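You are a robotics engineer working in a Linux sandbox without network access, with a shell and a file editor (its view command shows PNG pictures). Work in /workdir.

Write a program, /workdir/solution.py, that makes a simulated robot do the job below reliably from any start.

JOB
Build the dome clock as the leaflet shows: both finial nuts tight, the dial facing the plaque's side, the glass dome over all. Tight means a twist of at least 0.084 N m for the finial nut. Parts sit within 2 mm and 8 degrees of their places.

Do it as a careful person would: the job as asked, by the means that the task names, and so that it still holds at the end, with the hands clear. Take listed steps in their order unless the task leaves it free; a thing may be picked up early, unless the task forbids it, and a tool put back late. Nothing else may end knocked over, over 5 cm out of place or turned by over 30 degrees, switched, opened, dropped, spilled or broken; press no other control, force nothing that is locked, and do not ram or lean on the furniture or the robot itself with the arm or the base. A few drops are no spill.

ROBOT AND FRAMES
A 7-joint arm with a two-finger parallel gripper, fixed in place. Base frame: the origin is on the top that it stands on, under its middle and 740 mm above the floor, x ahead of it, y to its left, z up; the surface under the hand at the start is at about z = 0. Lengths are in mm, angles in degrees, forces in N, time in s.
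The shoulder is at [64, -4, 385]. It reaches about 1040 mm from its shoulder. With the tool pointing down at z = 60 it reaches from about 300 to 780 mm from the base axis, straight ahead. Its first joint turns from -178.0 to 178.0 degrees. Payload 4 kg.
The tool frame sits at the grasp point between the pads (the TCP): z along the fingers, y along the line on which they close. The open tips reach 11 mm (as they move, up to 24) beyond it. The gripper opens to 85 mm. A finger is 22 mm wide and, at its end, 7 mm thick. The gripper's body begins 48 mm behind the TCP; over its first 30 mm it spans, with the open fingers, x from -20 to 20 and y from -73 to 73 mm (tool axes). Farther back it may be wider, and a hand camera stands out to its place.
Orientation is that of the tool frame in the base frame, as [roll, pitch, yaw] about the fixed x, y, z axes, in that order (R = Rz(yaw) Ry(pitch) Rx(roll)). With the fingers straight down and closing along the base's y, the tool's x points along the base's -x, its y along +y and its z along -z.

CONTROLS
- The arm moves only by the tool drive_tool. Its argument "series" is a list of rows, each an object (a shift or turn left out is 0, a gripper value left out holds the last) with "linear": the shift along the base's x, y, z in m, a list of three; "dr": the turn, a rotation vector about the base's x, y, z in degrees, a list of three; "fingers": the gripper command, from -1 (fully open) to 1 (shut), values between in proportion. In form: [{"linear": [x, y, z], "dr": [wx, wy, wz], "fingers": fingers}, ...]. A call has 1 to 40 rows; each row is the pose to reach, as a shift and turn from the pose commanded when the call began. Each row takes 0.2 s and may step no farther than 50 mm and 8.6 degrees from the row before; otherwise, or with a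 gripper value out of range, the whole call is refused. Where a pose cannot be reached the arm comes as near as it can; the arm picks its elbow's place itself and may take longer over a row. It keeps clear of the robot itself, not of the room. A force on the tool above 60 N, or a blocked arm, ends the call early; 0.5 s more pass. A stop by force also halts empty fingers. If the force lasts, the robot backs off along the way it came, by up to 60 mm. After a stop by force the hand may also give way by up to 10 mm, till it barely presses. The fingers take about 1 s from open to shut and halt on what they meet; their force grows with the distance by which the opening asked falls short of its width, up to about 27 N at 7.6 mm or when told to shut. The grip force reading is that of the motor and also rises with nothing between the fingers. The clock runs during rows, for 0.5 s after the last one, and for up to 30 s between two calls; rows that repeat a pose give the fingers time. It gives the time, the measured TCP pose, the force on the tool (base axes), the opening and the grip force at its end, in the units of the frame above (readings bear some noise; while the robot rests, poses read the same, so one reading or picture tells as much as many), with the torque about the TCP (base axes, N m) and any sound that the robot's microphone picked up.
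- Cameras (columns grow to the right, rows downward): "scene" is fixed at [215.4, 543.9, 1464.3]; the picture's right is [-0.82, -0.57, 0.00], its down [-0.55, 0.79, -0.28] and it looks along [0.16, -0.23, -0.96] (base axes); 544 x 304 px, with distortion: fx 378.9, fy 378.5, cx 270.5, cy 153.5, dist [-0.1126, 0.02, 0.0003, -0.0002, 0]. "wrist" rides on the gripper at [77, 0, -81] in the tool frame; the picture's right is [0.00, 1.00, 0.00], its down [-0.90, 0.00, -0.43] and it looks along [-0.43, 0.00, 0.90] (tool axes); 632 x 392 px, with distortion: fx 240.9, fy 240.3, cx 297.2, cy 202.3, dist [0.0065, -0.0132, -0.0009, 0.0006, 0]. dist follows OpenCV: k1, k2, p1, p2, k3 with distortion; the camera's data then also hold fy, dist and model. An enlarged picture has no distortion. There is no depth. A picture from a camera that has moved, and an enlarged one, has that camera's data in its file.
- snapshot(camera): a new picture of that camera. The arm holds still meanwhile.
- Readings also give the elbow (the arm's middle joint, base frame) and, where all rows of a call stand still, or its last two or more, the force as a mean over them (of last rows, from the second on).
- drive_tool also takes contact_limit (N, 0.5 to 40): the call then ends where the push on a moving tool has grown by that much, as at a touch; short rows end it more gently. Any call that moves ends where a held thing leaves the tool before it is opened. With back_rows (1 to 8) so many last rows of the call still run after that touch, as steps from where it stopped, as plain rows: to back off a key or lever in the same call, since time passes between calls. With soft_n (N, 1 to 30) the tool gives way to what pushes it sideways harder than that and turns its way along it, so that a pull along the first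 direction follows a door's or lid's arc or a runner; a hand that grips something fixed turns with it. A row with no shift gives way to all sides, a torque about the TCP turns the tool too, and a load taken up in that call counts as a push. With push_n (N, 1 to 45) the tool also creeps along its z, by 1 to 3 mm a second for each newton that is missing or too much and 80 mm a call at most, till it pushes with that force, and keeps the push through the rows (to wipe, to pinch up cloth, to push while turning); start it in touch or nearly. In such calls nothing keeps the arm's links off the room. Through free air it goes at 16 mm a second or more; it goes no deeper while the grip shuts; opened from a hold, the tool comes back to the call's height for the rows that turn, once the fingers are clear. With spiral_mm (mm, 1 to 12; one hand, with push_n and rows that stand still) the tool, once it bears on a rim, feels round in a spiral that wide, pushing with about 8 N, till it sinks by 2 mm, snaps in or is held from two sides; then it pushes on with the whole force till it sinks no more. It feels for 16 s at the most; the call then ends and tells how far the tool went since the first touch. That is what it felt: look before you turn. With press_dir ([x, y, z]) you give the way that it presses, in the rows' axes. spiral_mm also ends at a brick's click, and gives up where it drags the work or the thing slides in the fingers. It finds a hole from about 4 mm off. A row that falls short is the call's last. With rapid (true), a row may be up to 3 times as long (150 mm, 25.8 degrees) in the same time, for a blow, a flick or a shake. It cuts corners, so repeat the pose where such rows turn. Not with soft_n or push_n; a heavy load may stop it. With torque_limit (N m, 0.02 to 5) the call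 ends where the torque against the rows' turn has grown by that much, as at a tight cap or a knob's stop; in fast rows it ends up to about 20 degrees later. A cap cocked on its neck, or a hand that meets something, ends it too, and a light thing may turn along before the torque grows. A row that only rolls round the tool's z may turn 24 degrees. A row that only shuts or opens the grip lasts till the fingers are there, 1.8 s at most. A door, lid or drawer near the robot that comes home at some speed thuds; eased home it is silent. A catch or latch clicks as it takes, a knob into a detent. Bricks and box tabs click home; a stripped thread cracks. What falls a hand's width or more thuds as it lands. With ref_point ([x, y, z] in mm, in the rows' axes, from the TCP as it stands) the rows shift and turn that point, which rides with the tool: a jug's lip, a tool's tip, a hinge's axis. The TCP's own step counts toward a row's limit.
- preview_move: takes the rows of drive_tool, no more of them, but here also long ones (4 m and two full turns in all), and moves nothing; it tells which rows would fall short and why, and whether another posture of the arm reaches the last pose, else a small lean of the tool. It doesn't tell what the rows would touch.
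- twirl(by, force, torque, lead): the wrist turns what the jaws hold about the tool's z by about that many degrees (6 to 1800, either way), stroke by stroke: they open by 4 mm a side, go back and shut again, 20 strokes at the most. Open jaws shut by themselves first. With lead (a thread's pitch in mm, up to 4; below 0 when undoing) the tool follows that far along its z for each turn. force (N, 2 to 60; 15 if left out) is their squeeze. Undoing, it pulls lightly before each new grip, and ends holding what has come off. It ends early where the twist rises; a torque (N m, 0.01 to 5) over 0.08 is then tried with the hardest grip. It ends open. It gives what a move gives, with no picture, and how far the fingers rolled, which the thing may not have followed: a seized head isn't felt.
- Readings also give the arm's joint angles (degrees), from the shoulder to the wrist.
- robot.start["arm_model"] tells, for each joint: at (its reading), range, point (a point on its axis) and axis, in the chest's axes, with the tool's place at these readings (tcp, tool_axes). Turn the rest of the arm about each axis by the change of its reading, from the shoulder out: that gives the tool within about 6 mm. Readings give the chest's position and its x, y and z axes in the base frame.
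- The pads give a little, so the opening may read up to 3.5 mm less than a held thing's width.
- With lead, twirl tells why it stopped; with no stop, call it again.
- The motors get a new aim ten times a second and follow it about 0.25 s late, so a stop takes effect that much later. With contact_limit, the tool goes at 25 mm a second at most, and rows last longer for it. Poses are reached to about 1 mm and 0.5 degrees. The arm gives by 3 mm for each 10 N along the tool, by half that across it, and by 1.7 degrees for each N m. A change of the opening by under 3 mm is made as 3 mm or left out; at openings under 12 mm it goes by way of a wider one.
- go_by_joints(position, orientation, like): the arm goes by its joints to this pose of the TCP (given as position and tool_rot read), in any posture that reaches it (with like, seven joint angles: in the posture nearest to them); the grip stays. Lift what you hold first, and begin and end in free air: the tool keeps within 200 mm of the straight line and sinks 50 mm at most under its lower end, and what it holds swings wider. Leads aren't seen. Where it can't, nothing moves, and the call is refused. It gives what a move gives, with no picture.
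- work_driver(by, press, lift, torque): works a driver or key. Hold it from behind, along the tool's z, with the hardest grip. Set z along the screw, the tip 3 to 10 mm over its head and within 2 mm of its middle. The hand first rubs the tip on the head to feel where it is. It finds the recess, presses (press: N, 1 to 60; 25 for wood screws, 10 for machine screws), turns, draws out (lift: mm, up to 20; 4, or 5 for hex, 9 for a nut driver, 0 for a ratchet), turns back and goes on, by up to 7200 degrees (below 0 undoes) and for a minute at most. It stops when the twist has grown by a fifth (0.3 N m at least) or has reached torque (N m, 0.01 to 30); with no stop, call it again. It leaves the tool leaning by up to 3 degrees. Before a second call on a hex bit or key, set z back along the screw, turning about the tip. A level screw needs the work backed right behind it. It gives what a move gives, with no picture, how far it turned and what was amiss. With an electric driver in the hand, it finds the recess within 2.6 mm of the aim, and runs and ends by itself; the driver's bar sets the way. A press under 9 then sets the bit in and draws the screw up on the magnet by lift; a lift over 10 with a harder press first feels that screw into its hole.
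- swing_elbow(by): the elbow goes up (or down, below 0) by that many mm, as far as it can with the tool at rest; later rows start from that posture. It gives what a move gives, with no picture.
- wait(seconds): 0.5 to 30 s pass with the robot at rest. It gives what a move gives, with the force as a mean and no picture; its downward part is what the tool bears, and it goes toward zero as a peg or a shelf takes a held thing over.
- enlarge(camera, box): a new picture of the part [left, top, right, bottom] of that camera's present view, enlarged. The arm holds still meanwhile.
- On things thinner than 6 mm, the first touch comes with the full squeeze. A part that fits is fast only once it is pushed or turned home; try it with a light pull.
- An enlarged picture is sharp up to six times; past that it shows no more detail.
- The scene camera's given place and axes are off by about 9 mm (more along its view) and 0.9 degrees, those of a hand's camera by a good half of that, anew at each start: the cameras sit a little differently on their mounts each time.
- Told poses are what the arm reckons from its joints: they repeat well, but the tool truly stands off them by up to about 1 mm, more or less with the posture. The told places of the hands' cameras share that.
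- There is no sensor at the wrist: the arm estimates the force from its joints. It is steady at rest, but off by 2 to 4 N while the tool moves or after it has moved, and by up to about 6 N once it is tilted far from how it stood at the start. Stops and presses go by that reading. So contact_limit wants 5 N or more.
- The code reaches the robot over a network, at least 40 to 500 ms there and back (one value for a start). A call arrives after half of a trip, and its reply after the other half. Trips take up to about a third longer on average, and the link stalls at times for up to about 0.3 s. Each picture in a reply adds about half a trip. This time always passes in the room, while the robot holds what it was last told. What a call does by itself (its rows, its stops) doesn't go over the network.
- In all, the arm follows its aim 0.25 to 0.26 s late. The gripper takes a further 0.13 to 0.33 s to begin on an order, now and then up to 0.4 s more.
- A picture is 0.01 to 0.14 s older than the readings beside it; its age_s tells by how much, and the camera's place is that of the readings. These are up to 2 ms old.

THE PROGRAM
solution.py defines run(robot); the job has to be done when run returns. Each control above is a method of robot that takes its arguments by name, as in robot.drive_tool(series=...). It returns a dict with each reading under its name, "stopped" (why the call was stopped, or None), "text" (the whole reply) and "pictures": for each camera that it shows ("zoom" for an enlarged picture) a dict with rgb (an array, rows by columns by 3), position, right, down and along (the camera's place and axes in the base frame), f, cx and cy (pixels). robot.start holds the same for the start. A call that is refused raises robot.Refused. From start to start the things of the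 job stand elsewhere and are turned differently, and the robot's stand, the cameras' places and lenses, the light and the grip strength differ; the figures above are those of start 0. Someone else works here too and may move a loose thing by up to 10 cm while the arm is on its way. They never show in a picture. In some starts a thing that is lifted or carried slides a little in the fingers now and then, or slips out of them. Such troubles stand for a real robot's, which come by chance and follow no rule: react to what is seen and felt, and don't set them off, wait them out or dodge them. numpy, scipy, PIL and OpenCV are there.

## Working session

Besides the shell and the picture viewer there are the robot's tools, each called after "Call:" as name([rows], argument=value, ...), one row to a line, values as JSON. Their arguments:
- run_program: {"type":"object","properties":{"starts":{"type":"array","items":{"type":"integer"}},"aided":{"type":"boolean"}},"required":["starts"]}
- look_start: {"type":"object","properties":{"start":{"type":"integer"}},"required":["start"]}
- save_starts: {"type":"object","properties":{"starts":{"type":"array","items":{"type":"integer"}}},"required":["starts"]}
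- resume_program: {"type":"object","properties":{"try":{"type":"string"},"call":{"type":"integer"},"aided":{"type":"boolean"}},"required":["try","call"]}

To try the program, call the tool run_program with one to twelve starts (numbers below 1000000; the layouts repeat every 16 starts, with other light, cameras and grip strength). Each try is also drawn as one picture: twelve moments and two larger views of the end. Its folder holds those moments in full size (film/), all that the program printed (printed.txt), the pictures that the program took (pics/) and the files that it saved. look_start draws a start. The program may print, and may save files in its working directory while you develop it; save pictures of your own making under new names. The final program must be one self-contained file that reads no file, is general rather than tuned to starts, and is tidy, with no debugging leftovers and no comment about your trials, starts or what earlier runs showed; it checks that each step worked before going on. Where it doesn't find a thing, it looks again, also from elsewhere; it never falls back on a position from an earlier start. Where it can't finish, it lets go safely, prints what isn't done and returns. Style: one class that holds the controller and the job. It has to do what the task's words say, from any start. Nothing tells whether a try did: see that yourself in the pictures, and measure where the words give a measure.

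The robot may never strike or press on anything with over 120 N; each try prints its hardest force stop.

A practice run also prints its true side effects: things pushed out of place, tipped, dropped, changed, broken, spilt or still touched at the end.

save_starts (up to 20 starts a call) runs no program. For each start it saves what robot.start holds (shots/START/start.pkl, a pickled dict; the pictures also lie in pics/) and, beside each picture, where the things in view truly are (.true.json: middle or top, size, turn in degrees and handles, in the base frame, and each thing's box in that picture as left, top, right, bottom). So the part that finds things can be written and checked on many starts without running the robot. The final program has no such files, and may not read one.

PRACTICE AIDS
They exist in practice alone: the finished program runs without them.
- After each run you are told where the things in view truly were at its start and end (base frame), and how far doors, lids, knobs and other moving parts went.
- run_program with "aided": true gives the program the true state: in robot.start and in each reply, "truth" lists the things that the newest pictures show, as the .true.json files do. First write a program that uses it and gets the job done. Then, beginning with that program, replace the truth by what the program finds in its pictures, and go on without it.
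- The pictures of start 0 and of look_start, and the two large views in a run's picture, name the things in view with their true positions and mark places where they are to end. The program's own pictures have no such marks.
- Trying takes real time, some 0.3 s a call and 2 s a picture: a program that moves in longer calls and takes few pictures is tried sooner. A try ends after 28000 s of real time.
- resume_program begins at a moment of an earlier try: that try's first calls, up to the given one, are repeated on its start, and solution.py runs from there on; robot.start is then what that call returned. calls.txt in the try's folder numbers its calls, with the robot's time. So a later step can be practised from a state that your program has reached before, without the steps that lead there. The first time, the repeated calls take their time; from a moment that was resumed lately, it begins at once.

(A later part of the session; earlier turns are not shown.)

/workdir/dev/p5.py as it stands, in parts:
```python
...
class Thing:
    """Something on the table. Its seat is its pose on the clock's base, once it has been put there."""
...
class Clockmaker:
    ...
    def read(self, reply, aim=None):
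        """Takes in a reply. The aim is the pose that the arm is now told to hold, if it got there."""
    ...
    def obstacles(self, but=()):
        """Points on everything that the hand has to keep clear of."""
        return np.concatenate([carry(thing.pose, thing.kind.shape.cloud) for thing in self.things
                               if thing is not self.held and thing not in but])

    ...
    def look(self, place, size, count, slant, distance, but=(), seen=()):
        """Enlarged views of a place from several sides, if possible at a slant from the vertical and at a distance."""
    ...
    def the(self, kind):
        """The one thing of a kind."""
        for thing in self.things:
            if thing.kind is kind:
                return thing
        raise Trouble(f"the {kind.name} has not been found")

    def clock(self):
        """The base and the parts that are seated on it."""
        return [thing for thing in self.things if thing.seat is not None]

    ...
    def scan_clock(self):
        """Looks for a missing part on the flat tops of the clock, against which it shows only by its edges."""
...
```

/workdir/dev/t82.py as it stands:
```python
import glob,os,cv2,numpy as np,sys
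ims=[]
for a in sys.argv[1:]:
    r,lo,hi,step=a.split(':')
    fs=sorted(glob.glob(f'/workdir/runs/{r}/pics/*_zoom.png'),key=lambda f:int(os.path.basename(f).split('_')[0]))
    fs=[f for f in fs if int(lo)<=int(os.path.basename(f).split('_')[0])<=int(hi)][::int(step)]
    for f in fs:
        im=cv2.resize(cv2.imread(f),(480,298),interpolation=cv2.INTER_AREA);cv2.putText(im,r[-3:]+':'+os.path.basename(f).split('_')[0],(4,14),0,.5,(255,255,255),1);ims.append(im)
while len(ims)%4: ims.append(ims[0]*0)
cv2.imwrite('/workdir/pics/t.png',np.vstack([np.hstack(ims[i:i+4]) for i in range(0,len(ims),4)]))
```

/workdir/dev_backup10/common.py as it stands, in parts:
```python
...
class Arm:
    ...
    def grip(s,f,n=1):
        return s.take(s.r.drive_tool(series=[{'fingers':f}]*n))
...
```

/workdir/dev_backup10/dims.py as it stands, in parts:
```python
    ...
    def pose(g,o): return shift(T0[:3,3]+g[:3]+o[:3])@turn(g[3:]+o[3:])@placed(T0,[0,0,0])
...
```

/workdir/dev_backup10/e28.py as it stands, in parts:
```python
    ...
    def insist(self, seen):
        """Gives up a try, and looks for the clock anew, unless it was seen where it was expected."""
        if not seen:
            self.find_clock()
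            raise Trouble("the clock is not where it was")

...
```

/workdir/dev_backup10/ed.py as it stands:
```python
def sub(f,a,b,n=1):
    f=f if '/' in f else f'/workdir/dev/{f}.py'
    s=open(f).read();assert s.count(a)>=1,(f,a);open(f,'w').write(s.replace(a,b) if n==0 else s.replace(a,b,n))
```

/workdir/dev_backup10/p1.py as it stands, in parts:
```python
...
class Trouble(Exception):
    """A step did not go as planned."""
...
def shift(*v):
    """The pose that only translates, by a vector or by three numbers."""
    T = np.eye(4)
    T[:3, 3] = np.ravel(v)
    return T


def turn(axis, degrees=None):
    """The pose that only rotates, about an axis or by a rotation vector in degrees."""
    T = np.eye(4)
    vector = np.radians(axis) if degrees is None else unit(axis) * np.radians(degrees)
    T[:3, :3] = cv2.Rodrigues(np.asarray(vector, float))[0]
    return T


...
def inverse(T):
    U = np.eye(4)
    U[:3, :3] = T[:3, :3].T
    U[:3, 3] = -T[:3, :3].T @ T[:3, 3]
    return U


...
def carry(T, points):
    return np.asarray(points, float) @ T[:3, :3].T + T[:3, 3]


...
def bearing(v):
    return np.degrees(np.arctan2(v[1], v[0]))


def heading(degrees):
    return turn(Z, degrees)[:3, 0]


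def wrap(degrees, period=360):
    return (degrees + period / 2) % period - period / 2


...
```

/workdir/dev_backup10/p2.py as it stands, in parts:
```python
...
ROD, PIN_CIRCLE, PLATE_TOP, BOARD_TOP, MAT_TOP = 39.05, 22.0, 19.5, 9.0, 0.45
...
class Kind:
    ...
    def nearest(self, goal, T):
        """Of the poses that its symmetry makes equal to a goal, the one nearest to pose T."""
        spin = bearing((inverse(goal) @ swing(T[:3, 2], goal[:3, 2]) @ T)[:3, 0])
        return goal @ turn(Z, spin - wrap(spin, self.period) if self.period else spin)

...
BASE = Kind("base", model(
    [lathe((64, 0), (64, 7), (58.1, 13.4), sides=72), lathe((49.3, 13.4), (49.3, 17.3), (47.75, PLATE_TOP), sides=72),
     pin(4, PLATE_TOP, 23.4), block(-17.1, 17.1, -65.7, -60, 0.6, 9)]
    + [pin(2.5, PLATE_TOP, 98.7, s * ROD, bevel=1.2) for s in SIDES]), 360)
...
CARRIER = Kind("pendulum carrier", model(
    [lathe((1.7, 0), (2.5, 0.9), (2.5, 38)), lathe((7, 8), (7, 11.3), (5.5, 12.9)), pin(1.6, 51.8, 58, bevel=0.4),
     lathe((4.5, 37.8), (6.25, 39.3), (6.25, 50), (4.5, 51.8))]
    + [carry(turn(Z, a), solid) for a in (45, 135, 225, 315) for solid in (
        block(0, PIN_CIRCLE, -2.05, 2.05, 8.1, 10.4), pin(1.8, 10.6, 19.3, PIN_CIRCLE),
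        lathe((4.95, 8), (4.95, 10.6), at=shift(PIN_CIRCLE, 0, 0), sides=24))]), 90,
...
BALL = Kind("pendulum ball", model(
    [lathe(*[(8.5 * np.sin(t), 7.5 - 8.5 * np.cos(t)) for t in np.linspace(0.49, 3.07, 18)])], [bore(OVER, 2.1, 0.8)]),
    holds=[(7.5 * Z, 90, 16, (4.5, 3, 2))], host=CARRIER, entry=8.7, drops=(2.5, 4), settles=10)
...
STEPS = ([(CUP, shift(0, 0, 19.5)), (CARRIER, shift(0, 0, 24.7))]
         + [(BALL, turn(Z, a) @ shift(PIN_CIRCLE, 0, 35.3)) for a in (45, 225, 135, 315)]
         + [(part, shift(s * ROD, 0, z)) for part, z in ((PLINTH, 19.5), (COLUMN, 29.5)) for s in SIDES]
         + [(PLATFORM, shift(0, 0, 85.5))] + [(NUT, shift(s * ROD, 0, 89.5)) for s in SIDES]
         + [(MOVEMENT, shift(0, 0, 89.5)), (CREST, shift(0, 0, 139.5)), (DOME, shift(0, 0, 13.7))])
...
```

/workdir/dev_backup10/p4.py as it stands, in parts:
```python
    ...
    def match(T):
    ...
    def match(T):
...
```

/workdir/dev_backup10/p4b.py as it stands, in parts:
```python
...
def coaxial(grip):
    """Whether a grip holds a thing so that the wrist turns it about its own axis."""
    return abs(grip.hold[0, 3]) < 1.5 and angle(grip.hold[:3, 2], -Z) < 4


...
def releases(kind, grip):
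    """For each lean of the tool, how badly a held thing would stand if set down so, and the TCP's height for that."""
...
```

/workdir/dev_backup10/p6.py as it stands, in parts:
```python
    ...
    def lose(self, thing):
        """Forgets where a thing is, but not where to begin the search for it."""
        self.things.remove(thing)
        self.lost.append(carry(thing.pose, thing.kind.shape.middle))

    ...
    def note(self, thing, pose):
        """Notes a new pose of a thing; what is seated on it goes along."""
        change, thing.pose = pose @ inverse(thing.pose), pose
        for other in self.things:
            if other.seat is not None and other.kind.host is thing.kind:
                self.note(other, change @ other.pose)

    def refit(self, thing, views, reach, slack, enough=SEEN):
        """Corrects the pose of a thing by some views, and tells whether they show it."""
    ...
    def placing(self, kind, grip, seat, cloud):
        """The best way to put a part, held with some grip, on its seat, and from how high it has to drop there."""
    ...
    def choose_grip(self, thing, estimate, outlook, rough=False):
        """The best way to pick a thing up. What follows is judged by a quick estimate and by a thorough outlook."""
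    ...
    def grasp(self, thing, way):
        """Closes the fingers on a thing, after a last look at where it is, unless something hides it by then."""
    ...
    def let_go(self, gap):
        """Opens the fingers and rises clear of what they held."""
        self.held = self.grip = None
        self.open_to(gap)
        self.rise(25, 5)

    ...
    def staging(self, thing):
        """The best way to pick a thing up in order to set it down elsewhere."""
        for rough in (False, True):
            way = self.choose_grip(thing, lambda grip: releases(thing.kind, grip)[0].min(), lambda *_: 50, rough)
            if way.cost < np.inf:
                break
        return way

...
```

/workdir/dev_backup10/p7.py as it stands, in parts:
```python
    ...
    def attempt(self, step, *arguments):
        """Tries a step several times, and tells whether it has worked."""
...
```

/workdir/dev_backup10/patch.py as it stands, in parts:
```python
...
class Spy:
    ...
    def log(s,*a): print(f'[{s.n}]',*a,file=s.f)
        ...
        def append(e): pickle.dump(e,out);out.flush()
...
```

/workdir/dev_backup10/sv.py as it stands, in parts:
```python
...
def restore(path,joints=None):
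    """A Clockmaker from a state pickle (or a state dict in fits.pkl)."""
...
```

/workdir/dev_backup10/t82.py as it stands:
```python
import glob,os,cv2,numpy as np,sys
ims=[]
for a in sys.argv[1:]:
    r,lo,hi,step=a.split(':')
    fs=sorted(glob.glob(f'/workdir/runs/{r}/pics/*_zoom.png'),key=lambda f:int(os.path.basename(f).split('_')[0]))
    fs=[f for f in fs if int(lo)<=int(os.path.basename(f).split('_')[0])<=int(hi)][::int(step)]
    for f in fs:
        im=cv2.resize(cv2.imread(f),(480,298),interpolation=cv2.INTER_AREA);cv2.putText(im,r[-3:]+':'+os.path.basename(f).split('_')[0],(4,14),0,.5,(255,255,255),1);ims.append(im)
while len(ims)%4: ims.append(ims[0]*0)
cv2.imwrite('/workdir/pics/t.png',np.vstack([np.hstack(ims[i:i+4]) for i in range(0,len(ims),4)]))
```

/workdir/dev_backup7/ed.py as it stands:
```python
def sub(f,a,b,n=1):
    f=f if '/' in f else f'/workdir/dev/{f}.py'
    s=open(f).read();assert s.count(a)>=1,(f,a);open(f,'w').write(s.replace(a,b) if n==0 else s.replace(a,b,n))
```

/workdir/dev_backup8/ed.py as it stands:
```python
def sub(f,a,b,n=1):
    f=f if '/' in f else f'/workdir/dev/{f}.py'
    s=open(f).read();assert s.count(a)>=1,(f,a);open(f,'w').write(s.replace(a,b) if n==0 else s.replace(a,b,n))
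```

View /workdir/runs/037_start227/film.png

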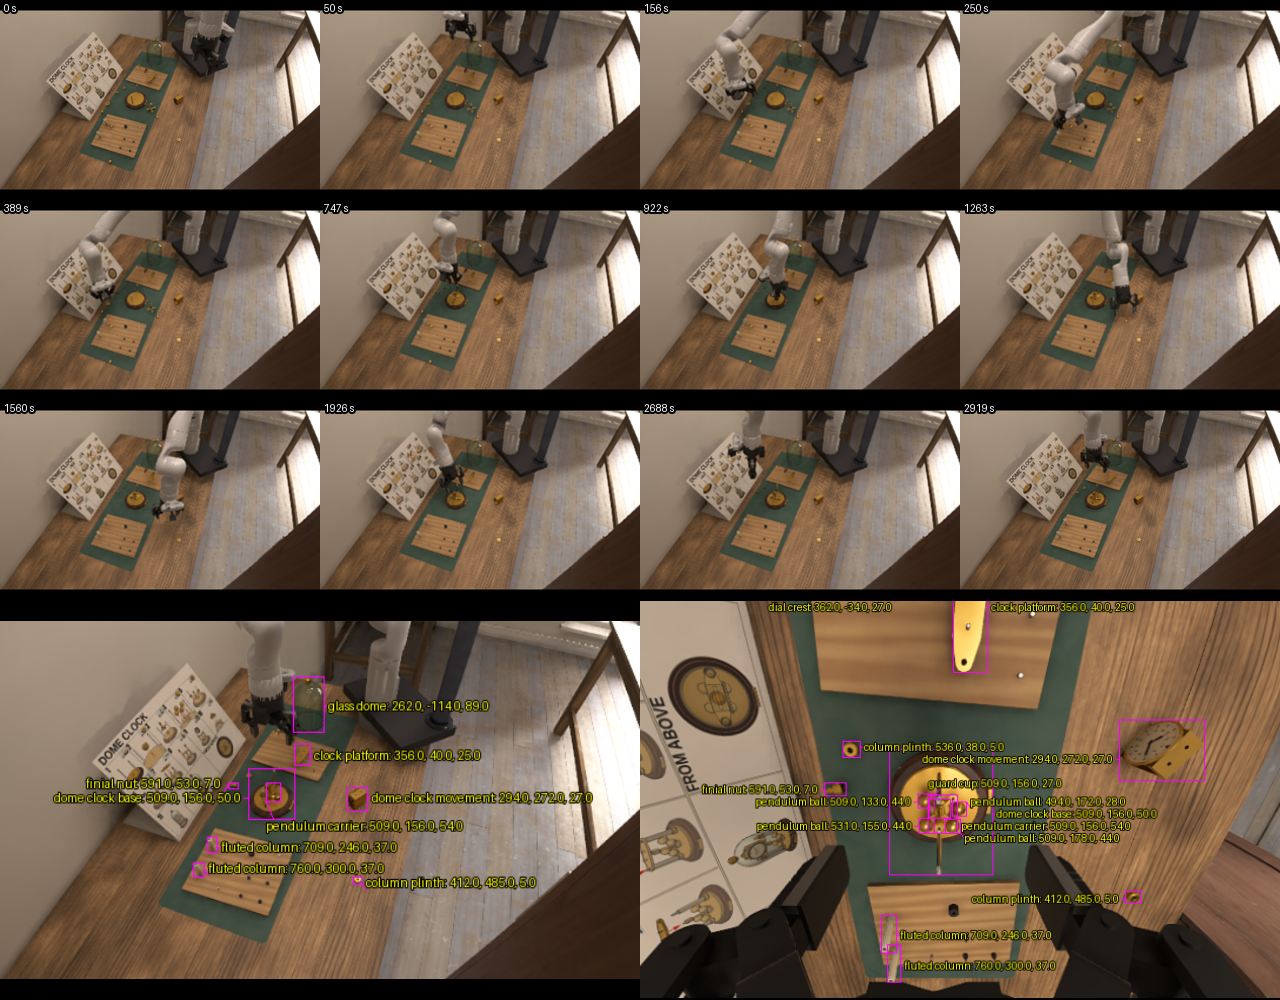

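```bash
cd /workdir && awk '$2>1700 && $2<2120' runs/037_start227/calls.txt | awk '{printf "%s:%s:%s ", $1,int($2),substr($4,1,2)}'; echo; cat dev/mk.sh; cat dev/patch.py | head -120
```

```text
922:1701:dr 923:1703:go 924:1706:go 925:1707:dr 926:1707:en 927:1710:go 928:1713:go 929:1714:dr 930:1714:en 931:1717:go 932:1720:go 933:1721:dr 934:1721:en 935:1725:go 936:1728:go 937:1732:go 938:1736:go 939:1737:dr 940:1737:en 941:1739:go 942:1741:dr 943:1741:en 944:1745:go 945:1746:dr 946:1746:en 947:1750:go 948:1751:dr 949:1751:en 950:1755:go 951:1756:dr 952:1756:en 953:1760:go 954:1761:dr 955:1761:en 956:1766:go 957:1770:go 958:1774:go 959:1778:go 960:1780:dr 961:1780:en 962:1813:go 963:1815:dr 964:1815:en 965:1816:dr 966:1820:go 967:1823:go 968:1824:dr 969:1824:en 970:1826:dr 971:1829:go 972:1832:go 973:1833:dr 974:1833:en 975:1840:go 976:1842:dr 977:1842:en 978:1846:go 979:1847:dr 980:1847:en 981:1851:go 982:1852:dr 983:1852:en 984:1856:go 985:1857:dr 986:1857:en 987:1860:go 988:1861:dr 989:1861:en 990:1866:go 991:1867:dr 992:1867:en 993:1871:go 994:1872:dr 995:1872:en 996:1876:go 997:1877:dr 998:1877:en 999:1881:go 1000:1882:dr 1001:1882:en 1002:1886:go 1003:1887:dr 1004:1887:en 1005:1919:dr 1006:1922:go 1007:1925:go 1008:1926:dr 1009:1926:en 1010:1928:dr 1011:1932:go 1012:1934:dr 1013:1934:en 1014:1936:dr 1015:1939:go 1016:1940:dr 1017:1940:en 1018:1946:dr 1019:1948:go 1020:1951:go 1021:1952:dr 1022:1952:en 1023:1955:go 1024:1958:go 1025:1959:dr 1026:1959:en 1027:1962:go 1028:1965:go 1029:1966:dr 1030:1966:en 1031:1970:go 1032:1973:go 1033:1977:go 1034:1981:go 1035:1982:dr 1036:1982:en 1037:1984:go 1038:1985:dr 1039:1986:en 1040:1989:go 1041:1991:dr 1042:1991:en 1043:1994:go 1044:1996:dr 1045:1996:en 1046:1999:go 1047:2001:dr 1048:2001:en 1049:2005:go 1050:2006:dr 1051:2006:en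 1052:2011:go 1053:2015:go 1054:2019:go 1055:2023:go 1056:2024:dr 1057:2024:en 1058:2058:go 1059:2059:dr 1060:2059:en 1061:2061:dr 1062:2064:go 1063:2067:go 1064:2069:dr 1065:2069:en 1066:2071:dr 1067:2074:go 1068:2077:go 1069:2078:dr 1070:2078:en 1071:2083:go 1072:2085:dr 1073:2085:en 1074:2089:go 1075:2090:dr 1076:2090:en 1077:2094:go 1078:2095:dr 1079:2095:en 1080:2099:go 1081:2100:dr 1082:2100:en 1083:2103:go 1084:2104:dr 1085:2104:en 1086:2109:go 1087:2110:dr 1088:2110:en 1089:2114:go 1090:2115:dr 1091:2115:en 1092:2119:go 
#!/bin/bash
# usage: mk.sh [state.pkl] [extra.py]
cd /workdir; { cat dev/p1.py dev/p2.py dev/p3.py dev/p4.py dev/p4b.py dev/p5.py dev/p6.py dev/p7.py dev/patch.py; echo "RESUME='$1'"; [ -n "$2" ] && cat $2; } > solution.py; python3 -m py_compile solution.py
OMP_NUM_THREADS=1 python3 dev/smoke.py

import pickle,time,sys,traceback
np.set_printoptions(suppress=True,precision=2,linewidth=170)
ALL=[BASE,CUP,CARRIER,BALL,PLINTH,COLUMN,PLATFORM,NUT,MOVEMENT,CREST,DOME,LEFT_BOARD,RIGHT_BOARD,LEAFLET,STAND];KN={k.name:k for k in ALL}
class Spy:
    def __init__(s,robot): s.r=robot;s.n=0;s.start=robot.start;s.Refused=robot.Refused;s.truth={};s.f=open('log.txt','w',buffering=1);s.last=None;s.known={}
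    def log(s,*a): print(f'[{s.n}]',*a,file=s.f)
    def __getattr__(s,name):
        def call(**k):
            s.n+=1
            try: r=getattr(s.r,name)(**k)
            except s.Refused as e: s.log(name,'REFUSED',e,np.round(k.get('like',0)),np.round(k.get('position',0)),'from',s.c.joints.round());raise
            if 'truth' in r:
                s.truth=r['truth']
                for t in s.truth:
                    old=s.known.setdefault(t['name'],[]);p=np.array(t['centre'],float)
                    if not any(np.linalg.norm(p-o)<10 for o in old) and not(s.c.held and np.linalg.norm(p-s.c.held.pose[:3,3])<330 and s.c.held.kind.name.split()[-1] in t['name']):
                        if s.n>60: s.log('  NEWPOS',t['name'],p,'tilt',t['tilt'],'nearest old',min([int(np.linalg.norm(p-o)) for o in old],default=-1),'tool',s.c.tool[:3,3].round())
                        old.append(p)
            if 'position' in r:
                s.last=r;extra={a:b for a,b in k.items() if a not in('series','position','orientation','like')}
                s.log(' .',name[:5],len(k.get('series',[])),extra or '',r['position'],r['tool_rot'],'F',r['contact_force'],'g',r['finger_gap'],'q',[round(x) for x in r['joint angles']],'t',r['clock'],*(['STOP',r['stopped']] if r['stopped'] else []),*[f'{a}={r[a]}' for a in r if 'sound' in a or 'heard' in a])
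                if name not in('drive_tool','go_by_joints') or r['stopped']: s.log('   TEXT',r['text'][:700].replace('\n',' | '))
            return r
        return call
def state(c):
    return dict(things=[(t.kind.name,t.pose.copy(),t.seat,t.staged) for t in c.things],held=c.things.index(c.held) if c.held in c.things else None,grip=c.grip and dict(vars(c.grip)),
        tool=c.tool,gap=c.gap,**{a:getattr(c,a,None) for a in('correction','mat','wood','table','mount','wall','aim','floor','lost','joints','datum')})
def instrument(c,spy):
    G=globals();out=open('fits.pkl','wb')
    class LOG:
        def append(e): pickle.dump(e,out);out.flush()
    pic=c.picture
    def picture(*a,**k):
        v=pic(*a,**k);v.name=spy.n;v.tool=c.tool;v.gap=c.gap
        if c.held: spy.log('  off aim',(c.tool-c.aim)[:3,3],twist(c.aim,c.tool))
        return v
    c.picture=picture
    PNG=set()
    def pv(v):
        png=None if v.name in PNG else cv2.imencode('.png',v.rgb)[1];PNG.add(v.name)
        return dict(png=png,name=v.name,pose=v.pose,told=v.told,f=v.f,centre=v.centre,tool=v.tool,gap=v.gap)
    f0=G['fit'];f1=G['recognise'];f2=G['find_hole']
    def fit(shape,T,views,*a,**k):
        r=f0(shape,T,views,*a,**k);who=sys._getframe(1).f_code.co_name
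        if who=='settle' and sys._getframe(2).f_code.co_name=='refit':
            fr=sys._getframe(2);who='refit' if T is fr.f_locals['thing'].pose else 'rival'
            if who=='rival' and r[1]>.3: spy.log('    rival',r[0][:3,3]-fr.f_locals['thing'].pose[:3,3],f'share {r[1]:.2f} len {r[2]:.0f}')
        if who in('refit','settle'):
            kind=[x for x in ALL if x.shape is shape][0];d=r[0][:3,3]-T[:3,3];w=twist(T,r[0])
            if who=='settle': d=d@c.tool[:3,:3];w=w@c.tool[:3,:3]
            if who=='settle' and sys._getframe(2).f_code.co_name!='sight_held': return r
            spy.log('  fit',who,kind.name,[v.name for v in views],'d',d,'w',w,f'share {r[1]:.2f} len {r[2]:.0f}')
            s=state(c);LOG.append(dict(n=spy.n,who=who,kind=kind.name,prior=T,pose=r[0],share=r[1],views=[pv(v) for v in views],state=s,truth=spy.truth))
        return r
    def recognise(guesses,hints,views,*a):
        r=f1(guesses,hints,views,*a);L=sys._getframe(1).f_locals;kinds=L.get('kinds') or list(dict.fromkeys(c.missing()))
        spots=L.get('spots') or [L['spot']+Z*h for h in {float(c.support(L['spot'],12*s)) for s in SIDES}]
        spy.log('  recognise',[v.name for v in views],r and f'{r.kind.name} {carry(r.pose,r.kind.shape.middle)} tilt {angle(r.pose[:3,2],Z):.0f} share {r.share:.2f}')
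        s=state(c);LOG.append(dict(n=spy.n,who='recognise',kinds=[k.name for k in kinds],spots=spots,kind=r and r.kind.name,pose=r and r.pose,views=[pv(v) for v in views],state=s,truth=spy.truth))
        return r
    def find_hole(ball,views,others):
        r=f2(ball,views,others);tr=[t['tilt'] for t in spy.truth if 'ball' in t['name'] and np.linalg.norm(t['centre']-ball[:3,3])<14]
        spy.log('  hole',f'tilt {angle(r[0],-Z):.0f} az {bearing(r[0]):.0f} score {r[1]:.1f} truth',tr)
        s=state(c);LOG.append(dict(n=spy.n,who='hole',kind=BALL.name,pose=ball,views=[pv(v) for v in views],state=s,truth=spy.truth))
        return r
    G.update(fit=fit,recognise=recognise,find_hole=find_hole)
    def wrapm(name,show):
        m=getattr(c,name)
        def w(*a,**k):
            if name in('assemble','insert','tighten','set_down','search','examine_ball'): pickle.dump(dict(state(c),lenses=c.lenses),open(f'state_{spy.n}.pkl','wb'))
            spy.log('==',name,show(*a),f'cpu {time.process_time():.0f}')
            try: return m(*a,**k)
            except Trouble as e: spy.log('!! TROUBLE in',name,e);raise
        setattr(c,name,w)
    def way(w): T=w.tool;return f"c{w.cost:.0f} pitch{w.grip.pitch} hold{w.grip.hold[:3,3]} gap{w.gap} lean{np.degrees(np.arcsin(T[2,0])):.0f}/{np.degrees(np.arcsin(T[2,1])):.0f}"
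    wrapm('assemble',lambda k,s:k.name);wrapm('pick',lambda t,w:f'{t.kind.name} {t.pose[:3,3]} tilt {angle(t.pose[:3,2],Z):.0f} '+way(w));wrapm('insert',lambda s:c.held.kind.name)
    for n in('set_down','tighten','recover','survey','take_stock','square_carrier','search','examine_ball','find_clock','make_room','scan_clock','find_dome_again','find_level','work_free'): wrapm(n,lambda *a:'')
    m1=c.detour;m2=c.follow;m3=c.sight_fingers;m4=c.stranded
    def detour(*a): r=m1(*a);spy.log('  DETOUR',r and len(r),len(a[0]),len(a[1]));return r
    def follow(*a):
        r=m2(*a)
        if not r: spy.log('  SETBACK')
        return r
    def sight_fingers(v): a=c.correction;m3(v);spy.log('  FINGERS',(c.mount@c.correction-c.mount@a)[:3,3])
    def stranded(k,s):
        r=m4(k,s)
        if r: spy.log('  STRANDED',k.name)
        return r
    c.detour,c.follow,c.sight_fingers,c.stranded=detour,follow,sight_fingers,stranded
    m0=c.confirm
    def confirm(t,seat):
        try: m0(t,seat)
        finally: g=t.kind.nearest(c.goal(t.kind,seat),t.pose);spy.log('  SEATED',t.kind.name,t.seat is not None,carry(t.pose,t.kind.shape.middle)-carry(g,t.kind.shape.middle),twist(g,t.pose))
    c.confirm=confirm
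    return LOG
def run(robot):
    spy=Spy(robot)
    if RESUME:
        s=pickle.load(open(RESUME,'rb'));spy.start=dict(robot.start,pictures=s['lenses']);spy.n=int(RESUME.split('_')[-1][:-4])
    c=spy.c=Clockmaker(spy)
    if RESUME:
        for a in('correction','mat','wood','table','mount','wall','aim'): setattr(c,a,s[a])
        c.datum=s.get('datum',np.zeros(3));c.tool=shift(-c.datum)@c.tool;c.wood=tuple(c.wood);c.things=[];c.lost=s.get('lost') or []
        for n,T,seat,st in s['things']: t=Thing(KN[n],T);t.seat=seat;t.staged=st;c.things.append(t)
        if s['held'] is not None: c.held=c.things[s['held']];c.grip=Record(**s['grip'])
    LOG=instrument(c,spy)
    try: main(c)
    except SystemExit: pass
    except Exception: traceback.print_exc(file=sys.stdout)
    for t in spy.truth: spy.log('END',t['name'],t['centre'],t['yaw'],t['tilt'])
    import resource;print('MB',resource.getrusage(0).ru_maxrss//1024,'calls',spy.n,'cpu',round(time.process_time()))
def main(c):
    if not RESUME: return c.build()
    steps=STEPS[len(c.clock())-1:]
    if c.held or c.lost: c.attempt(c.recover)
    while steps and c.attempt(c.assemble,*steps[0]): steps.pop(0)
    c.attempt(c.retire);print('left',len(steps))
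```

```bash
cd /workdir && awk '$2>1380 && $2<1710' runs/037_start227/calls.txt | awk '{printf "%s:%s:%s ", $1,int($2),substr($4,1,2)}'; echo; python3 dev/t82.py 037_start227:860:975:2
```

```text
769:1383:go 770:1385:dr 771:1385:en 772:1388:dr 773:1392:go 774:1395:go 775:1398:go 776:1402:go 777:1403:dr 778:1403:en 779:1405:dr 780:1410:go 781:1414:go 782:1418:go 783:1419:dr 784:1419:en 785:1433:dr 786:1434:dr 787:1437:go 788:1438:dr 789:1439:dr 790:1441:dr 791:1441:en 792:1442:dr 793:1443:dr 794:1443:en 795:1445:dr 796:1447:dr 797:1449:go 798:1450:dr 799:1450:en 800:1453:go 801:1456:go 802:1457:dr 803:1457:en 804:1460:go 805:1463:go 806:1464:dr 807:1464:en 808:1468:go 809:1471:go 810:1475:go 811:1479:go 812:1480:dr 813:1480:en 814:1483:go 815:1484:dr 816:1484:en 817:1488:go 818:1492:go 819:1493:dr 820:1493:en 821:1497:go 822:1500:go 823:1502:dr 824:1502:en 825:1514:dr 826:1517:go 827:1518:dr 828:1519:dr 829:1521:dr 830:1521:en 831:1522:dr 832:1523:dr 833:1523:en 834:1525:dr 835:1527:dr 836:1528:dr 837:1531:dr 838:1531:en 839:1534:go 840:1535:dr 841:1537:dr 842:1539:dr 843:1541:dr 844:1543:dr 845:1545:dr 846:1546:go 847:1547:dr 848:1547:en 849:1551:go 850:1555:go 851:1556:dr 852:1556:en 853:1560:go 854:1563:go 855:1565:dr 856:1565:en 857:1567:go 858:1568:dr 859:1569:en 860:1572:go 861:1576:go 862:1577:dr 863:1577:en 864:1579:dr 865:1582:go 866:1583:dr 867:1583:en 868:1585:dr 869:1588:go 870:1590:go 871:1592:dr 872:1592:en 873:1594:dr 874:1596:go 875:1597:dr 876:1598:en 877:1599:dr 878:1603:go 879:1606:go 880:1607:dr 881:1607:en 882:1610:dr 883:1615:go 884:1619:go 885:1623:go 886:1624:dr 887:1625:en 888:1627:dr 889:1631:go 890:1635:go 891:1637:dr 892:1637:en 893:1649:dr 894:1651:dr 895:1655:go 896:1656:dr 897:1657:dr 898:1659:dr 899:1659:en 900:1660:dr 901:1661:dr 902:1661:en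 903:1663:dr 904:1665:dr 905:1667:dr 906:1669:dr 907:1669:en 908:1672:go 909:1674:dr 910:1677:go 911:1678:dr 912:1678:en 913:1680:dr 914:1684:go 915:1685:dr 916:1685:en 917:1687:dr 918:1691:go 919:1694:go 920:1696:dr 921:1696:en 922:1701:dr 923:1703:go 924:1706:go 925:1707:dr 926:1707:en 
```

View /workdir/pics/t.png

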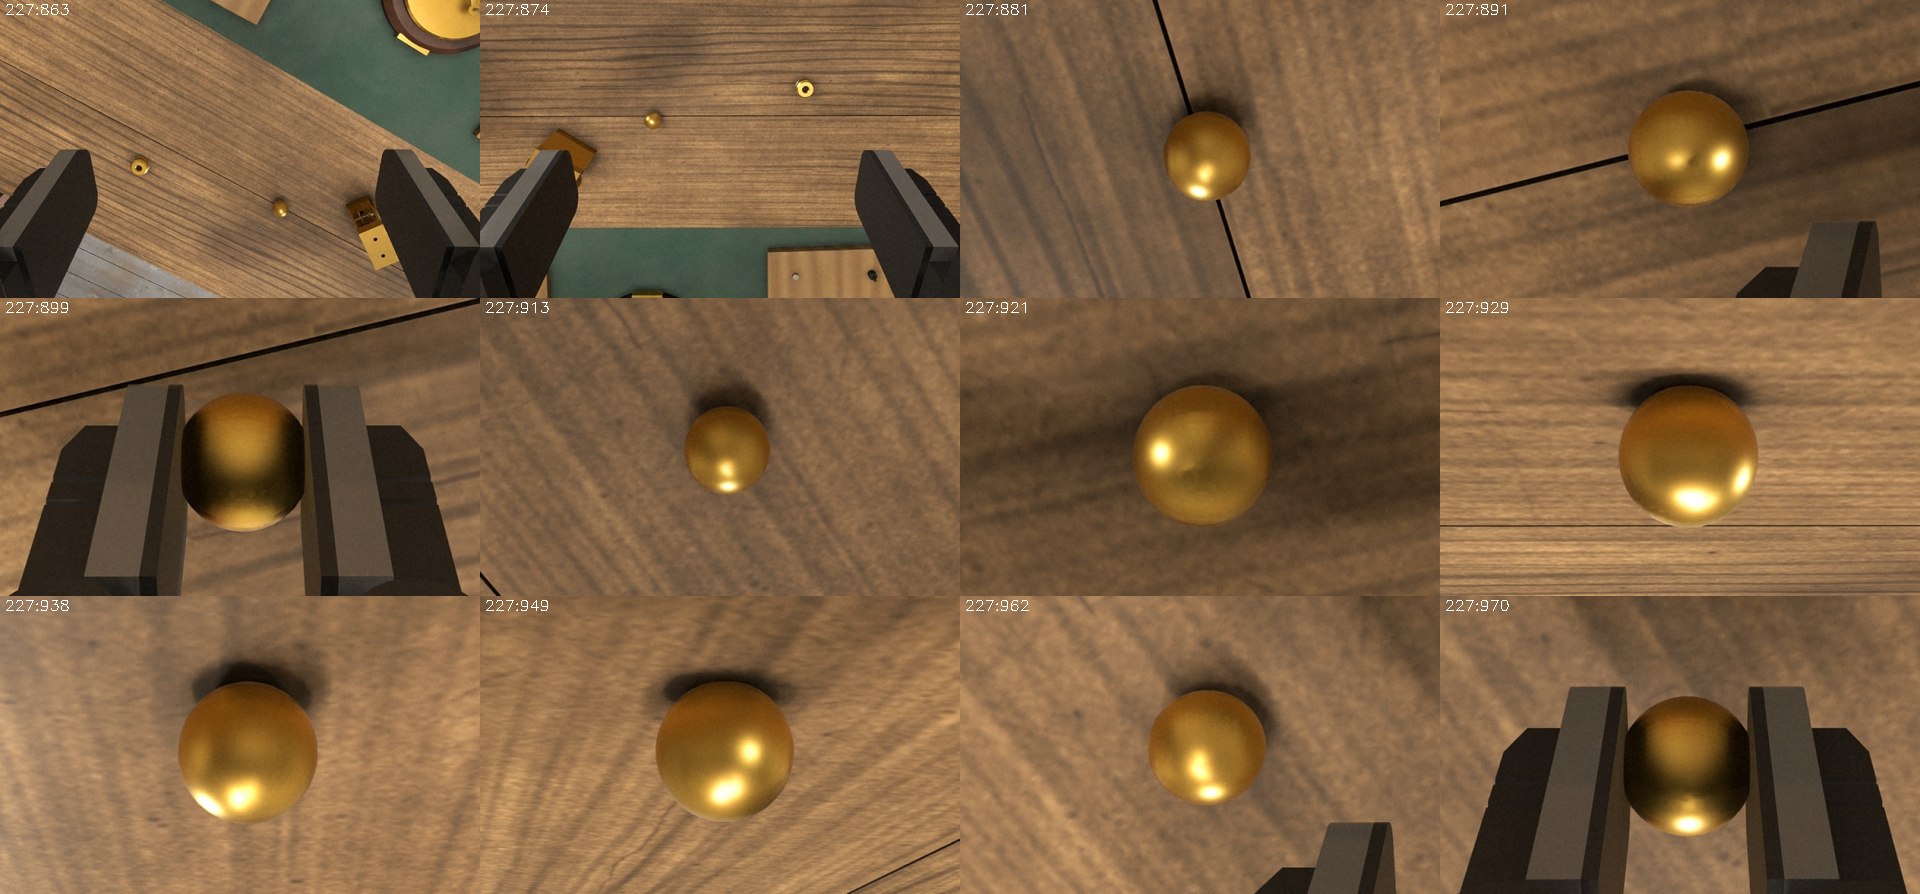

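```bash
cd /workdir && python3 dev/t82.py 037_start227:970:1030:1; ls runs/037_start227/pics | awk -F_ '$1>=960 && $1<=1030' | grep png | sort -n | tr '\n' ' '
```

```text
962_zoom.png 965_zoom.png 970_zoom.png 975_zoom.png 979_zoom.png 984_zoom.png 989_zoom.png 993_zoom.png 997_zoom.png 1004_zoom.png 1007_zoom.png 1010_zoom.png 1013_zoom.png 1016_zoom.png 1019_zoom.png 1025_zoom.png 1028_zoom.png 
```

View /workdir/pics/t.png

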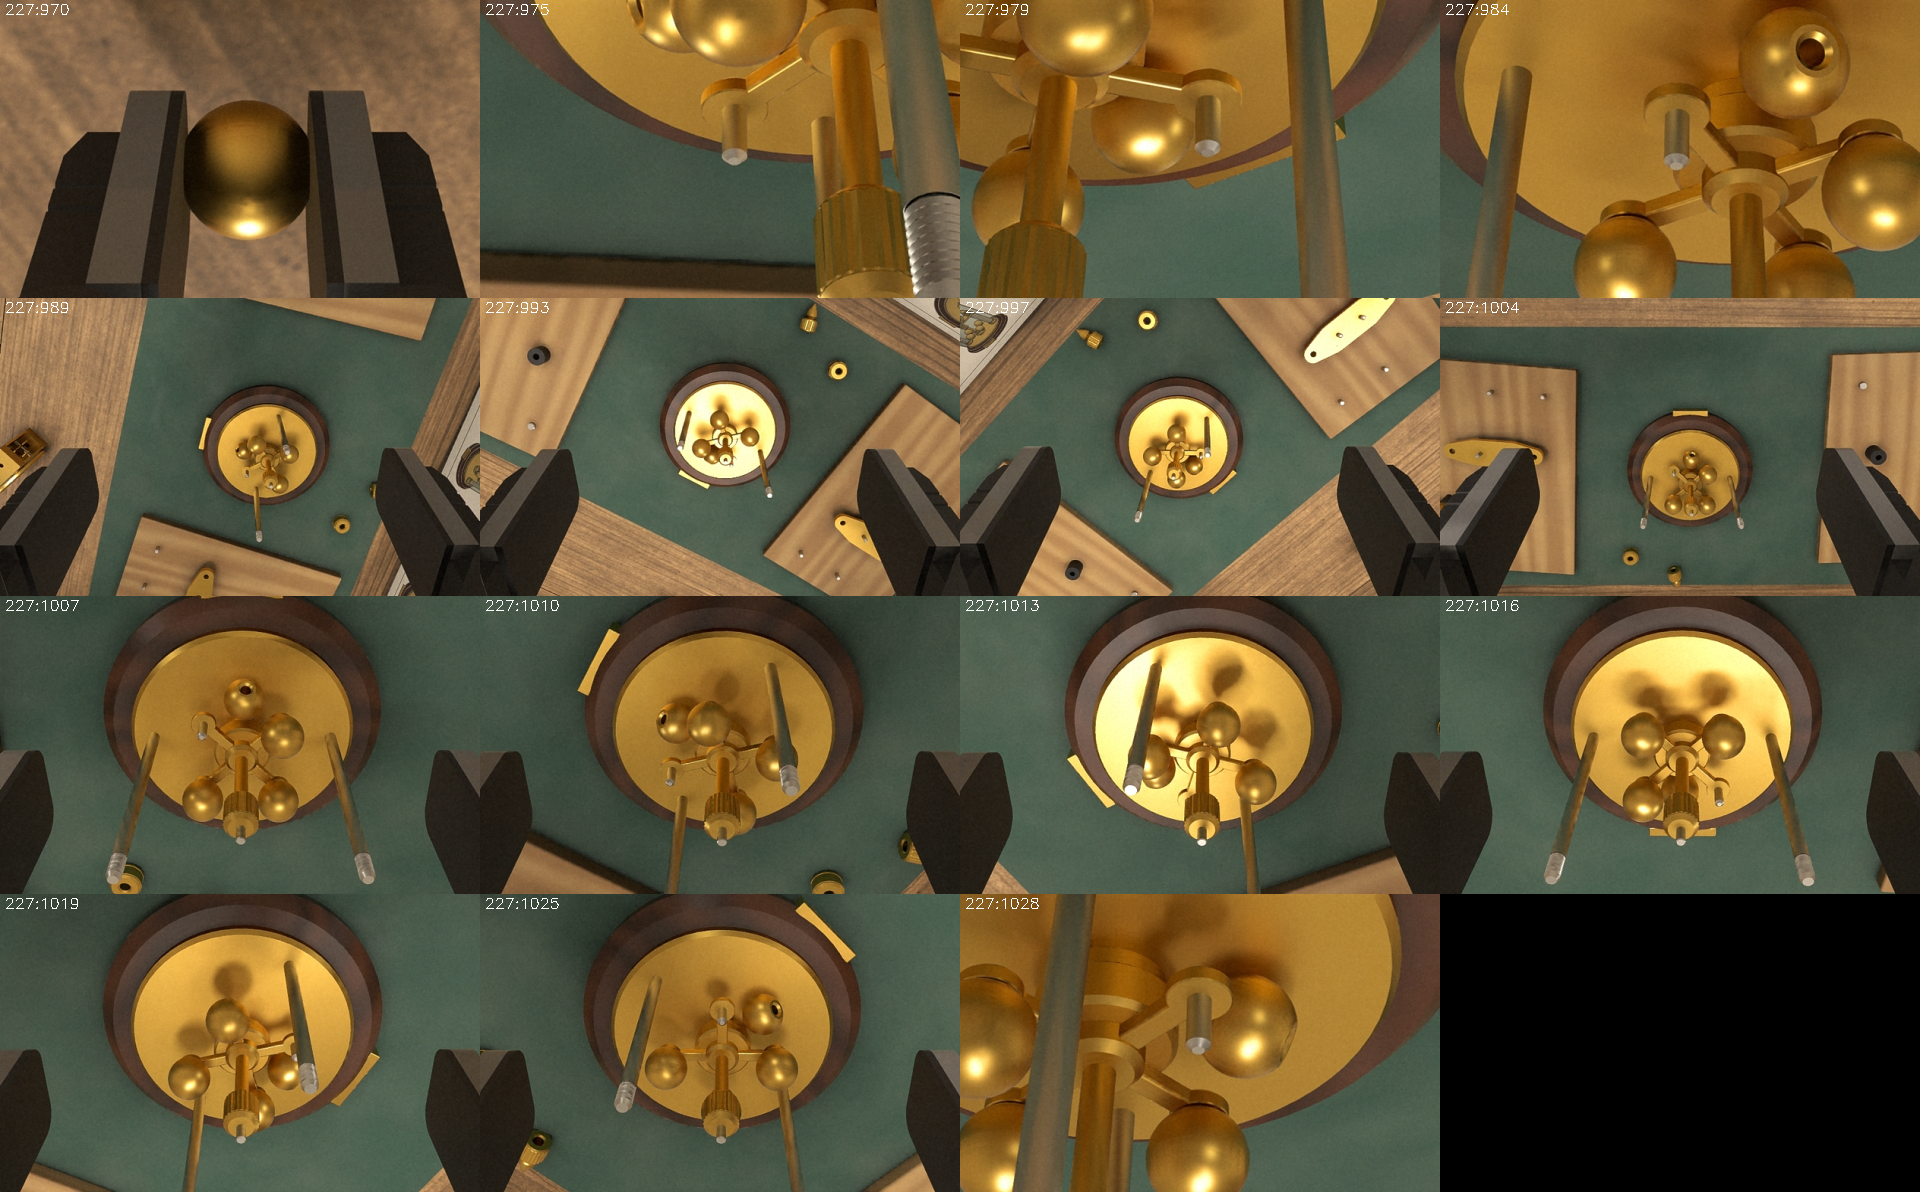

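```bash
cd /workdir && grep -n "== assemble\|== insert pendulum ball" runs/036_start211/log.txt | head -12 | cut -c1-100; cat > dev/t90.py <<'E'
exec(open('/workdir/dev/sv.py').read())
import re,sys
from multiprocessing import Pool
n=[int(re.match(r'\[(\d+)',l)[1]) for l in open('/workdir/runs/036_start211/log.txt') if '== assemble pendulum ball' in l][-1]
def job(a):
    r,b=a
    c=restore(f'/workdir/runs/036_start211/state_{n}.pkl')
    ball=[t for t in c.things if t.kind is BALL and t.seat is None][0];base=c.the(BASE)
    ball.pose=base.pose@shift(r*heading(b)+Z*20.3)
    w=c.staging(ball);return w.cost
if __name__=='__main__':
    R=(22,25,28,31,34,37,40);B=range(0,360,15)
    with Pool(4) as p: out=p.map(job,[(r,b) for r in R for b in B])
    print('   ',' '.join(f'{b:4d}' for b in B))
    for i,r in enumerate(R): print(r,' ',' '.join('   .' if x==np.inf else f'{x:4.0f}' for x in out[i*len(B):(i+1)*len(B)]))
E
nproc; OMP_NUM_THREADS=1 timeout 560 python3 dev/t90.py
```

```text
155:[211] == assemble guard cup cpu 37
197:[242] == assemble pendulum carrier cpu 39
242:[276] == assemble pendulum ball cpu 41
291:[328] == insert pendulum ball cpu 54
318:[346] == assemble pendulum ball cpu 55
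399:[430] == insert pendulum ball cpu 84
424:[446] == assemble pendulum ball cpu 84
506:[531] == insert pendulum ball cpu 106
533:[549] == assemble pendulum ball cpu 107
689:[713] == insert pendulum ball cpu 133
715:[730] == assemble column plinth cpu 134
762:[766] == assemble column plinth cpu 141
2
```

```bash
cd /workdir && cat > dev/t90.py <<'E'
exec(open('/workdir/dev/sv.py').read())
import re,sys
n=[int(re.match(r'\[(\d+)',l)[1]) for l in open('/workdir/runs/036_start211/log.txt') if '== assemble pendulum ball' in l][-1]
def job(r,b):
    c=restore(f'/workdir/runs/036_start211/state_{n}.pkl')
    ball=[t for t in c.things if t.kind is BALL and t.seat is None][0];base=c.the(BASE)
    ball.pose=base.pose@shift(r*heading(b)+Z*20.3)
    t=time.time();w=c.choose_grip(ball, lambda grip: releases(ball.kind, grip)[0].min(), lambda *_: 50, False)
    return '   .' if w.cost==np.inf else f'{w.cost:4.0f}'
B=(20,45,70,90,270,295,315,340)
print('  ',' '.join(f'{b:4d}' for b in B))
for r in map(int,sys.argv[1:]): t0=time.time();print(r,' '.join(job(r,b) for b in B),f'{time.time()-t0:.0f}s',flush=True)
E
(OMP_NUM_THREADS=1 timeout 500 python3 dev/t90.py 37 31 25 > /tmp/a.txt &  OMP_NUM_THREADS=1 timeout 500 python3 dev/t90.py 40 34 28 > /tmp/b.txt; wait); cat /tmp/a.txt /tmp/b.txt
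```

```text
     20   45   70   90  270  295  315  340
37    .   86   63   55   55   55   63    . 85s
31    .    .   94   75   75   75  104    . 147s
25    .    .    .    .    .    .   98    . 169s
     20   45   70   90  270  295  315  340
40    .   74   55   53   53   53   61  111 74s
34    .  104   75   63   63   63   81    . 118s
28    .    .    .    .    .  119  107    . 165s
```

```bash
cd /workdir && cat > dev/e53.py <<'E'
from ed import sub
sub('p6','''        self.lose(thing)
        raise Trouble(f"the hand cannot get at the {thing.kind.name}")

    def fetch''','''        self.lose(thing)
        place = carry(inverse(self.the(BASE).pose), self.lost[-1])
        if np.linalg.norm(place[:2]) < ROD and place[2] < 35 and any(part.kind is CARRIER for part in self.clock()):
            self.sweep(np.copysign(SWEEP, wrap(bearing(place), 180)))  # away from the nearer rod
        raise Trouble(f"the hand cannot get at the {thing.kind.name}")

    def sweep(self, degrees):
        """Turns the carrier, so that its arms push out what has fallen between them."""
        carrier = self.the(CARRIER)
        before = carrier.pose
        self.grasp(carrier, self.coaxial_grip(carrier))
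        self.held = self.grip = None
        carrier.pose = CARRIER.nearest(carrier.pose, before)
        reply = self.robot.twirl(by=-float(degrees), force=15, torque=0.07)
        self.read(reply)
        self.note(carrier, carrier.pose @ turn(Z, np.copysign(reply["fingers rolled"], degrees)))
        self.let_go(self.gap)
        self.sight_carrier()

    def fetch''')
sub('p6','''    def hindrance(self''','''    def coaxial_grip(self, thing):
        """The best way to take a thing so that the wrist turns it about its own axis."""
        return self.choose_grip(thing, lambda grip: 0 if coaxial(grip) else np.inf, lambda *_: 0)

    def hindrance(self''')
sub('p7','''self.grasp(nut, self.choose_grip(nut, lambda grip: 0 if coaxial(grip) else np.inf, lambda *_: 0))''','''self.grasp(nut, self.coaxial_grip(nut))''')
sub('p7','''    def square_carrier(self):
        """Turns the carrier back to its place, since it turns freely as the balls go on."""
        base, carrier = self.the(BASE), self.the(CARRIER)
        for _ in range(4):
            views = self.look(carry(base.pose, 35 * Z), 70, 2, 20, 230, but=self.clock())
            self.insist(self.refit(base, views, 2.5, (2, 2, 0.7, 0.15, 0.15, 2))
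                        and self.refit(carrier, views, 2.5, (0.5, 0.5, 0.5, 0.5, 0.5, 15)))
''','''    def sight_carrier(self):
        """Measures where the base stands and how the carrier is turned on it."""
        base = self.the(BASE)
        views = self.look(carry(base.pose, 35 * Z), 70, 2, 20, 230, but=self.clock())
        self.insist(self.refit(base, views, 2.5, (2, 2, 0.7, 0.15, 0.15, 2))
                    and self.refit(self.the(CARRIER), views, 2.5, (0.5, 0.5, 0.5, 0.5, 0.5, 15)))

    def square_carrier(self):
        """Turns the carrier back to its place, since it turns freely as the balls go on."""
        base, carrier = self.the(BASE), self.the(CARRIER)
        for _ in range(4):
            self.sight_carrier()
''')
sub('p5','''DOME_ENTRY = 6.1
''','''DOME_ENTRY = 6.1
SWEEP = 125
''')
E
(cd dev && python3 e53.py); cat > dev/t91.py <<'E'
exec(open('/workdir/dev/sv.py').read())
import re,sys
for run in sys.argv[1:]:
    n=[int(re.match(r'\[(\d+)',l)[1]) for l in open(f'/workdir/runs/{run}/log.txt') if '== insert pendulum ball' in l][-1]
    out=[]
    for a in range(0,181,15):
        c=restore(f'/workdir/runs/{run}/state_{n}.pkl');car=c.the(CARRIER);c.note(car,car.pose@turn(Z,a))
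        w=c.placing(BALL,c.grip,STEPS[5][1],c.obstacles());out.append(f'{a}:{w.cost:.0f}')
    print(run,c.grip.hold[:3,3].round(1),*out,flush=True)
E
OMP_NUM_THREADS=1 timeout 500 python3 dev/t91.py 036_start211 036_start206 036_start207 036_start213
```

```text
036_start211 [-0.3  0.4 27.8] 0:27 15:27 30:39 45:21 60:39 75:39 90:45 105:39 120:39 135:21 150:25 165:39 180:32
036_start206 [ 3.3  0.6 27.9] 0:25 15:25 30:25 45:8 60:38 75:38 90:38 105:26 120:22 135:10 150:40 165:40 180:34
036_start207 [ 6.1  0.3 27.8] 0:31 15:32 30:27 45:17 60:33 75:31 90:26 105:14 120:14 135:14 150:14 165:26 180:30
036_start213 [ 4.2  0.3 28.2] 0:39 15:40 30:26 45:10 60:26 75:39 90:39 105:27 120:23 135:11 150:23 165:27 180:40
```

```bash
cd /workdir && cat > dev/x_mid.py <<'E'

_run=run
def run(robot):
    pics={}
    for cam in ('scene','wrist'): pics.update(robot.snapshot(camera=cam)['pictures'])
    class R:
        def __getattr__(s,n): return getattr(robot,n)
    r=R();r.start=dict(robot.start,pictures=pics)
    _run(r)
def main(c):
    f=c.find_level
    def find_level():
        base=c.the(BASE)
        for kind,seat in STEPS[:5]:
            t=Thing(kind,base.pose@seat);t.seat=seat;c.things.append(t)
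        f()
        for t in c.clock(): t.pose=base.pose@t.seat
        c.sight_carrier()
        c.scan_clock()
    c.find_level=find_level
    m=c.sweep
    def sweep(d): c.robot.log('== SWEEP',d);m(d)
    c.sweep=sweep
    c.attempt(c.take_stock)
    for step in STEPS[5:7]:
        if not c.attempt(c.assemble,*step): break
    c.attempt(c.retire)
E
bash dev/mk.sh "" dev/x_mid.py
```

```text
(no output)
```

Call:
resume_program(try="037_start227", call=1024, aided=true)

```text
start 227: the program ran to its end; ended at 3332 s after 794 calls; force stops 0; side effects: none; picture: runs/038_start227/film.png
truly, at the start (base frame, mm): dome clock base middle [509.0, 156.0, 50.0], turned -135.0 degrees; guard cup middle [664.0, 113.0, 7.0], turned 166.0 degrees; pendulum carrier middle [455.0, 252.0, 29.0], turned -54.0 degrees; pendulum ball middle [450.0, 317.0, 8.0], turned 164.0 degrees; pendulum ball middle [756.0, 441.0, 8.0], turned -71.0 degrees; pendulum ball middle [710.0, 151.0, 8.0], turned -7.0 degrees; pendulum ball middle [690.0, 268.0, 17.0], turned 154.0 degrees; column plinth middle [412.0, 485.0, 5.0], turned -125.0 degrees; fluted column middle [760.0, 300.0, 37.0], turned -133.0 degrees; column plinth middle [536.0, 38.0, 5.0], turned -47.0 degrees; fluted column middle [709.0, 246.0, 37.0], turned -133.0 degrees; clock platform middle [356.0, 40.0, 25.0], turned -140.0 degrees; dome clock movement middle [294.0, 272.0, 27.0], turned 11.0 degrees; dial crest middle [362.0, -34.0, 27.0], turned -140.0 degrees; glass dome middle [262.0, -114.0, 89.0], turned -113.0 degrees; finial nut middle [388.0, -93.0, 16.0], turned 47.0 degrees
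truly, at the end (base frame, mm): dome clock base middle [509.0, 156.0, 50.0], turned -135.0 degrees; guard cup middle [509.0, 155.0, 27.0], turned 170.0 degrees; pendulum carrier middle [509.0, 155.0, 54.0], turned 45.0 degrees; pendulum ball middle [531.0, 155.0, 44.0], turned -78.0 degrees; pendulum ball middle [508.0, 134.0, 44.0], turned 84.0 degrees; pendulum ball middle [487.0, 156.0, 44.0], turned 141.0 degrees; pendulum ball middle [509.0, 177.0, 44.0], turned 39.0 degrees; column plinth middle [412.0, 485.0, 5.0], turned -125.0 degrees; fluted column middle [760.0, 300.0, 37.0], turned -133.0 degrees; column plinth middle [481.0, 128.0, 25.0], turned -46.0 degrees; fluted column middle [709.0, 246.0, 37.0], turned -133.0 degrees; clock platform middle [356.0, 40.0, 25.0], turned -140.0 degrees; dome clock movement middle [294.0, 272.0, 27.0], turned 11.0 degrees; glass dome middle [262.0, -114.0, 89.0], turned -113.0 degrees; finial nut middle [591.0, 53.0, 7.0], turned -30.0 degrees; movement parts board middle [376.0, 18.0, 11.0], turned -140.0 degrees
A mishap: the hand cannot get at the pendulum ball.
MB 286 calls 792 cpu 342
```

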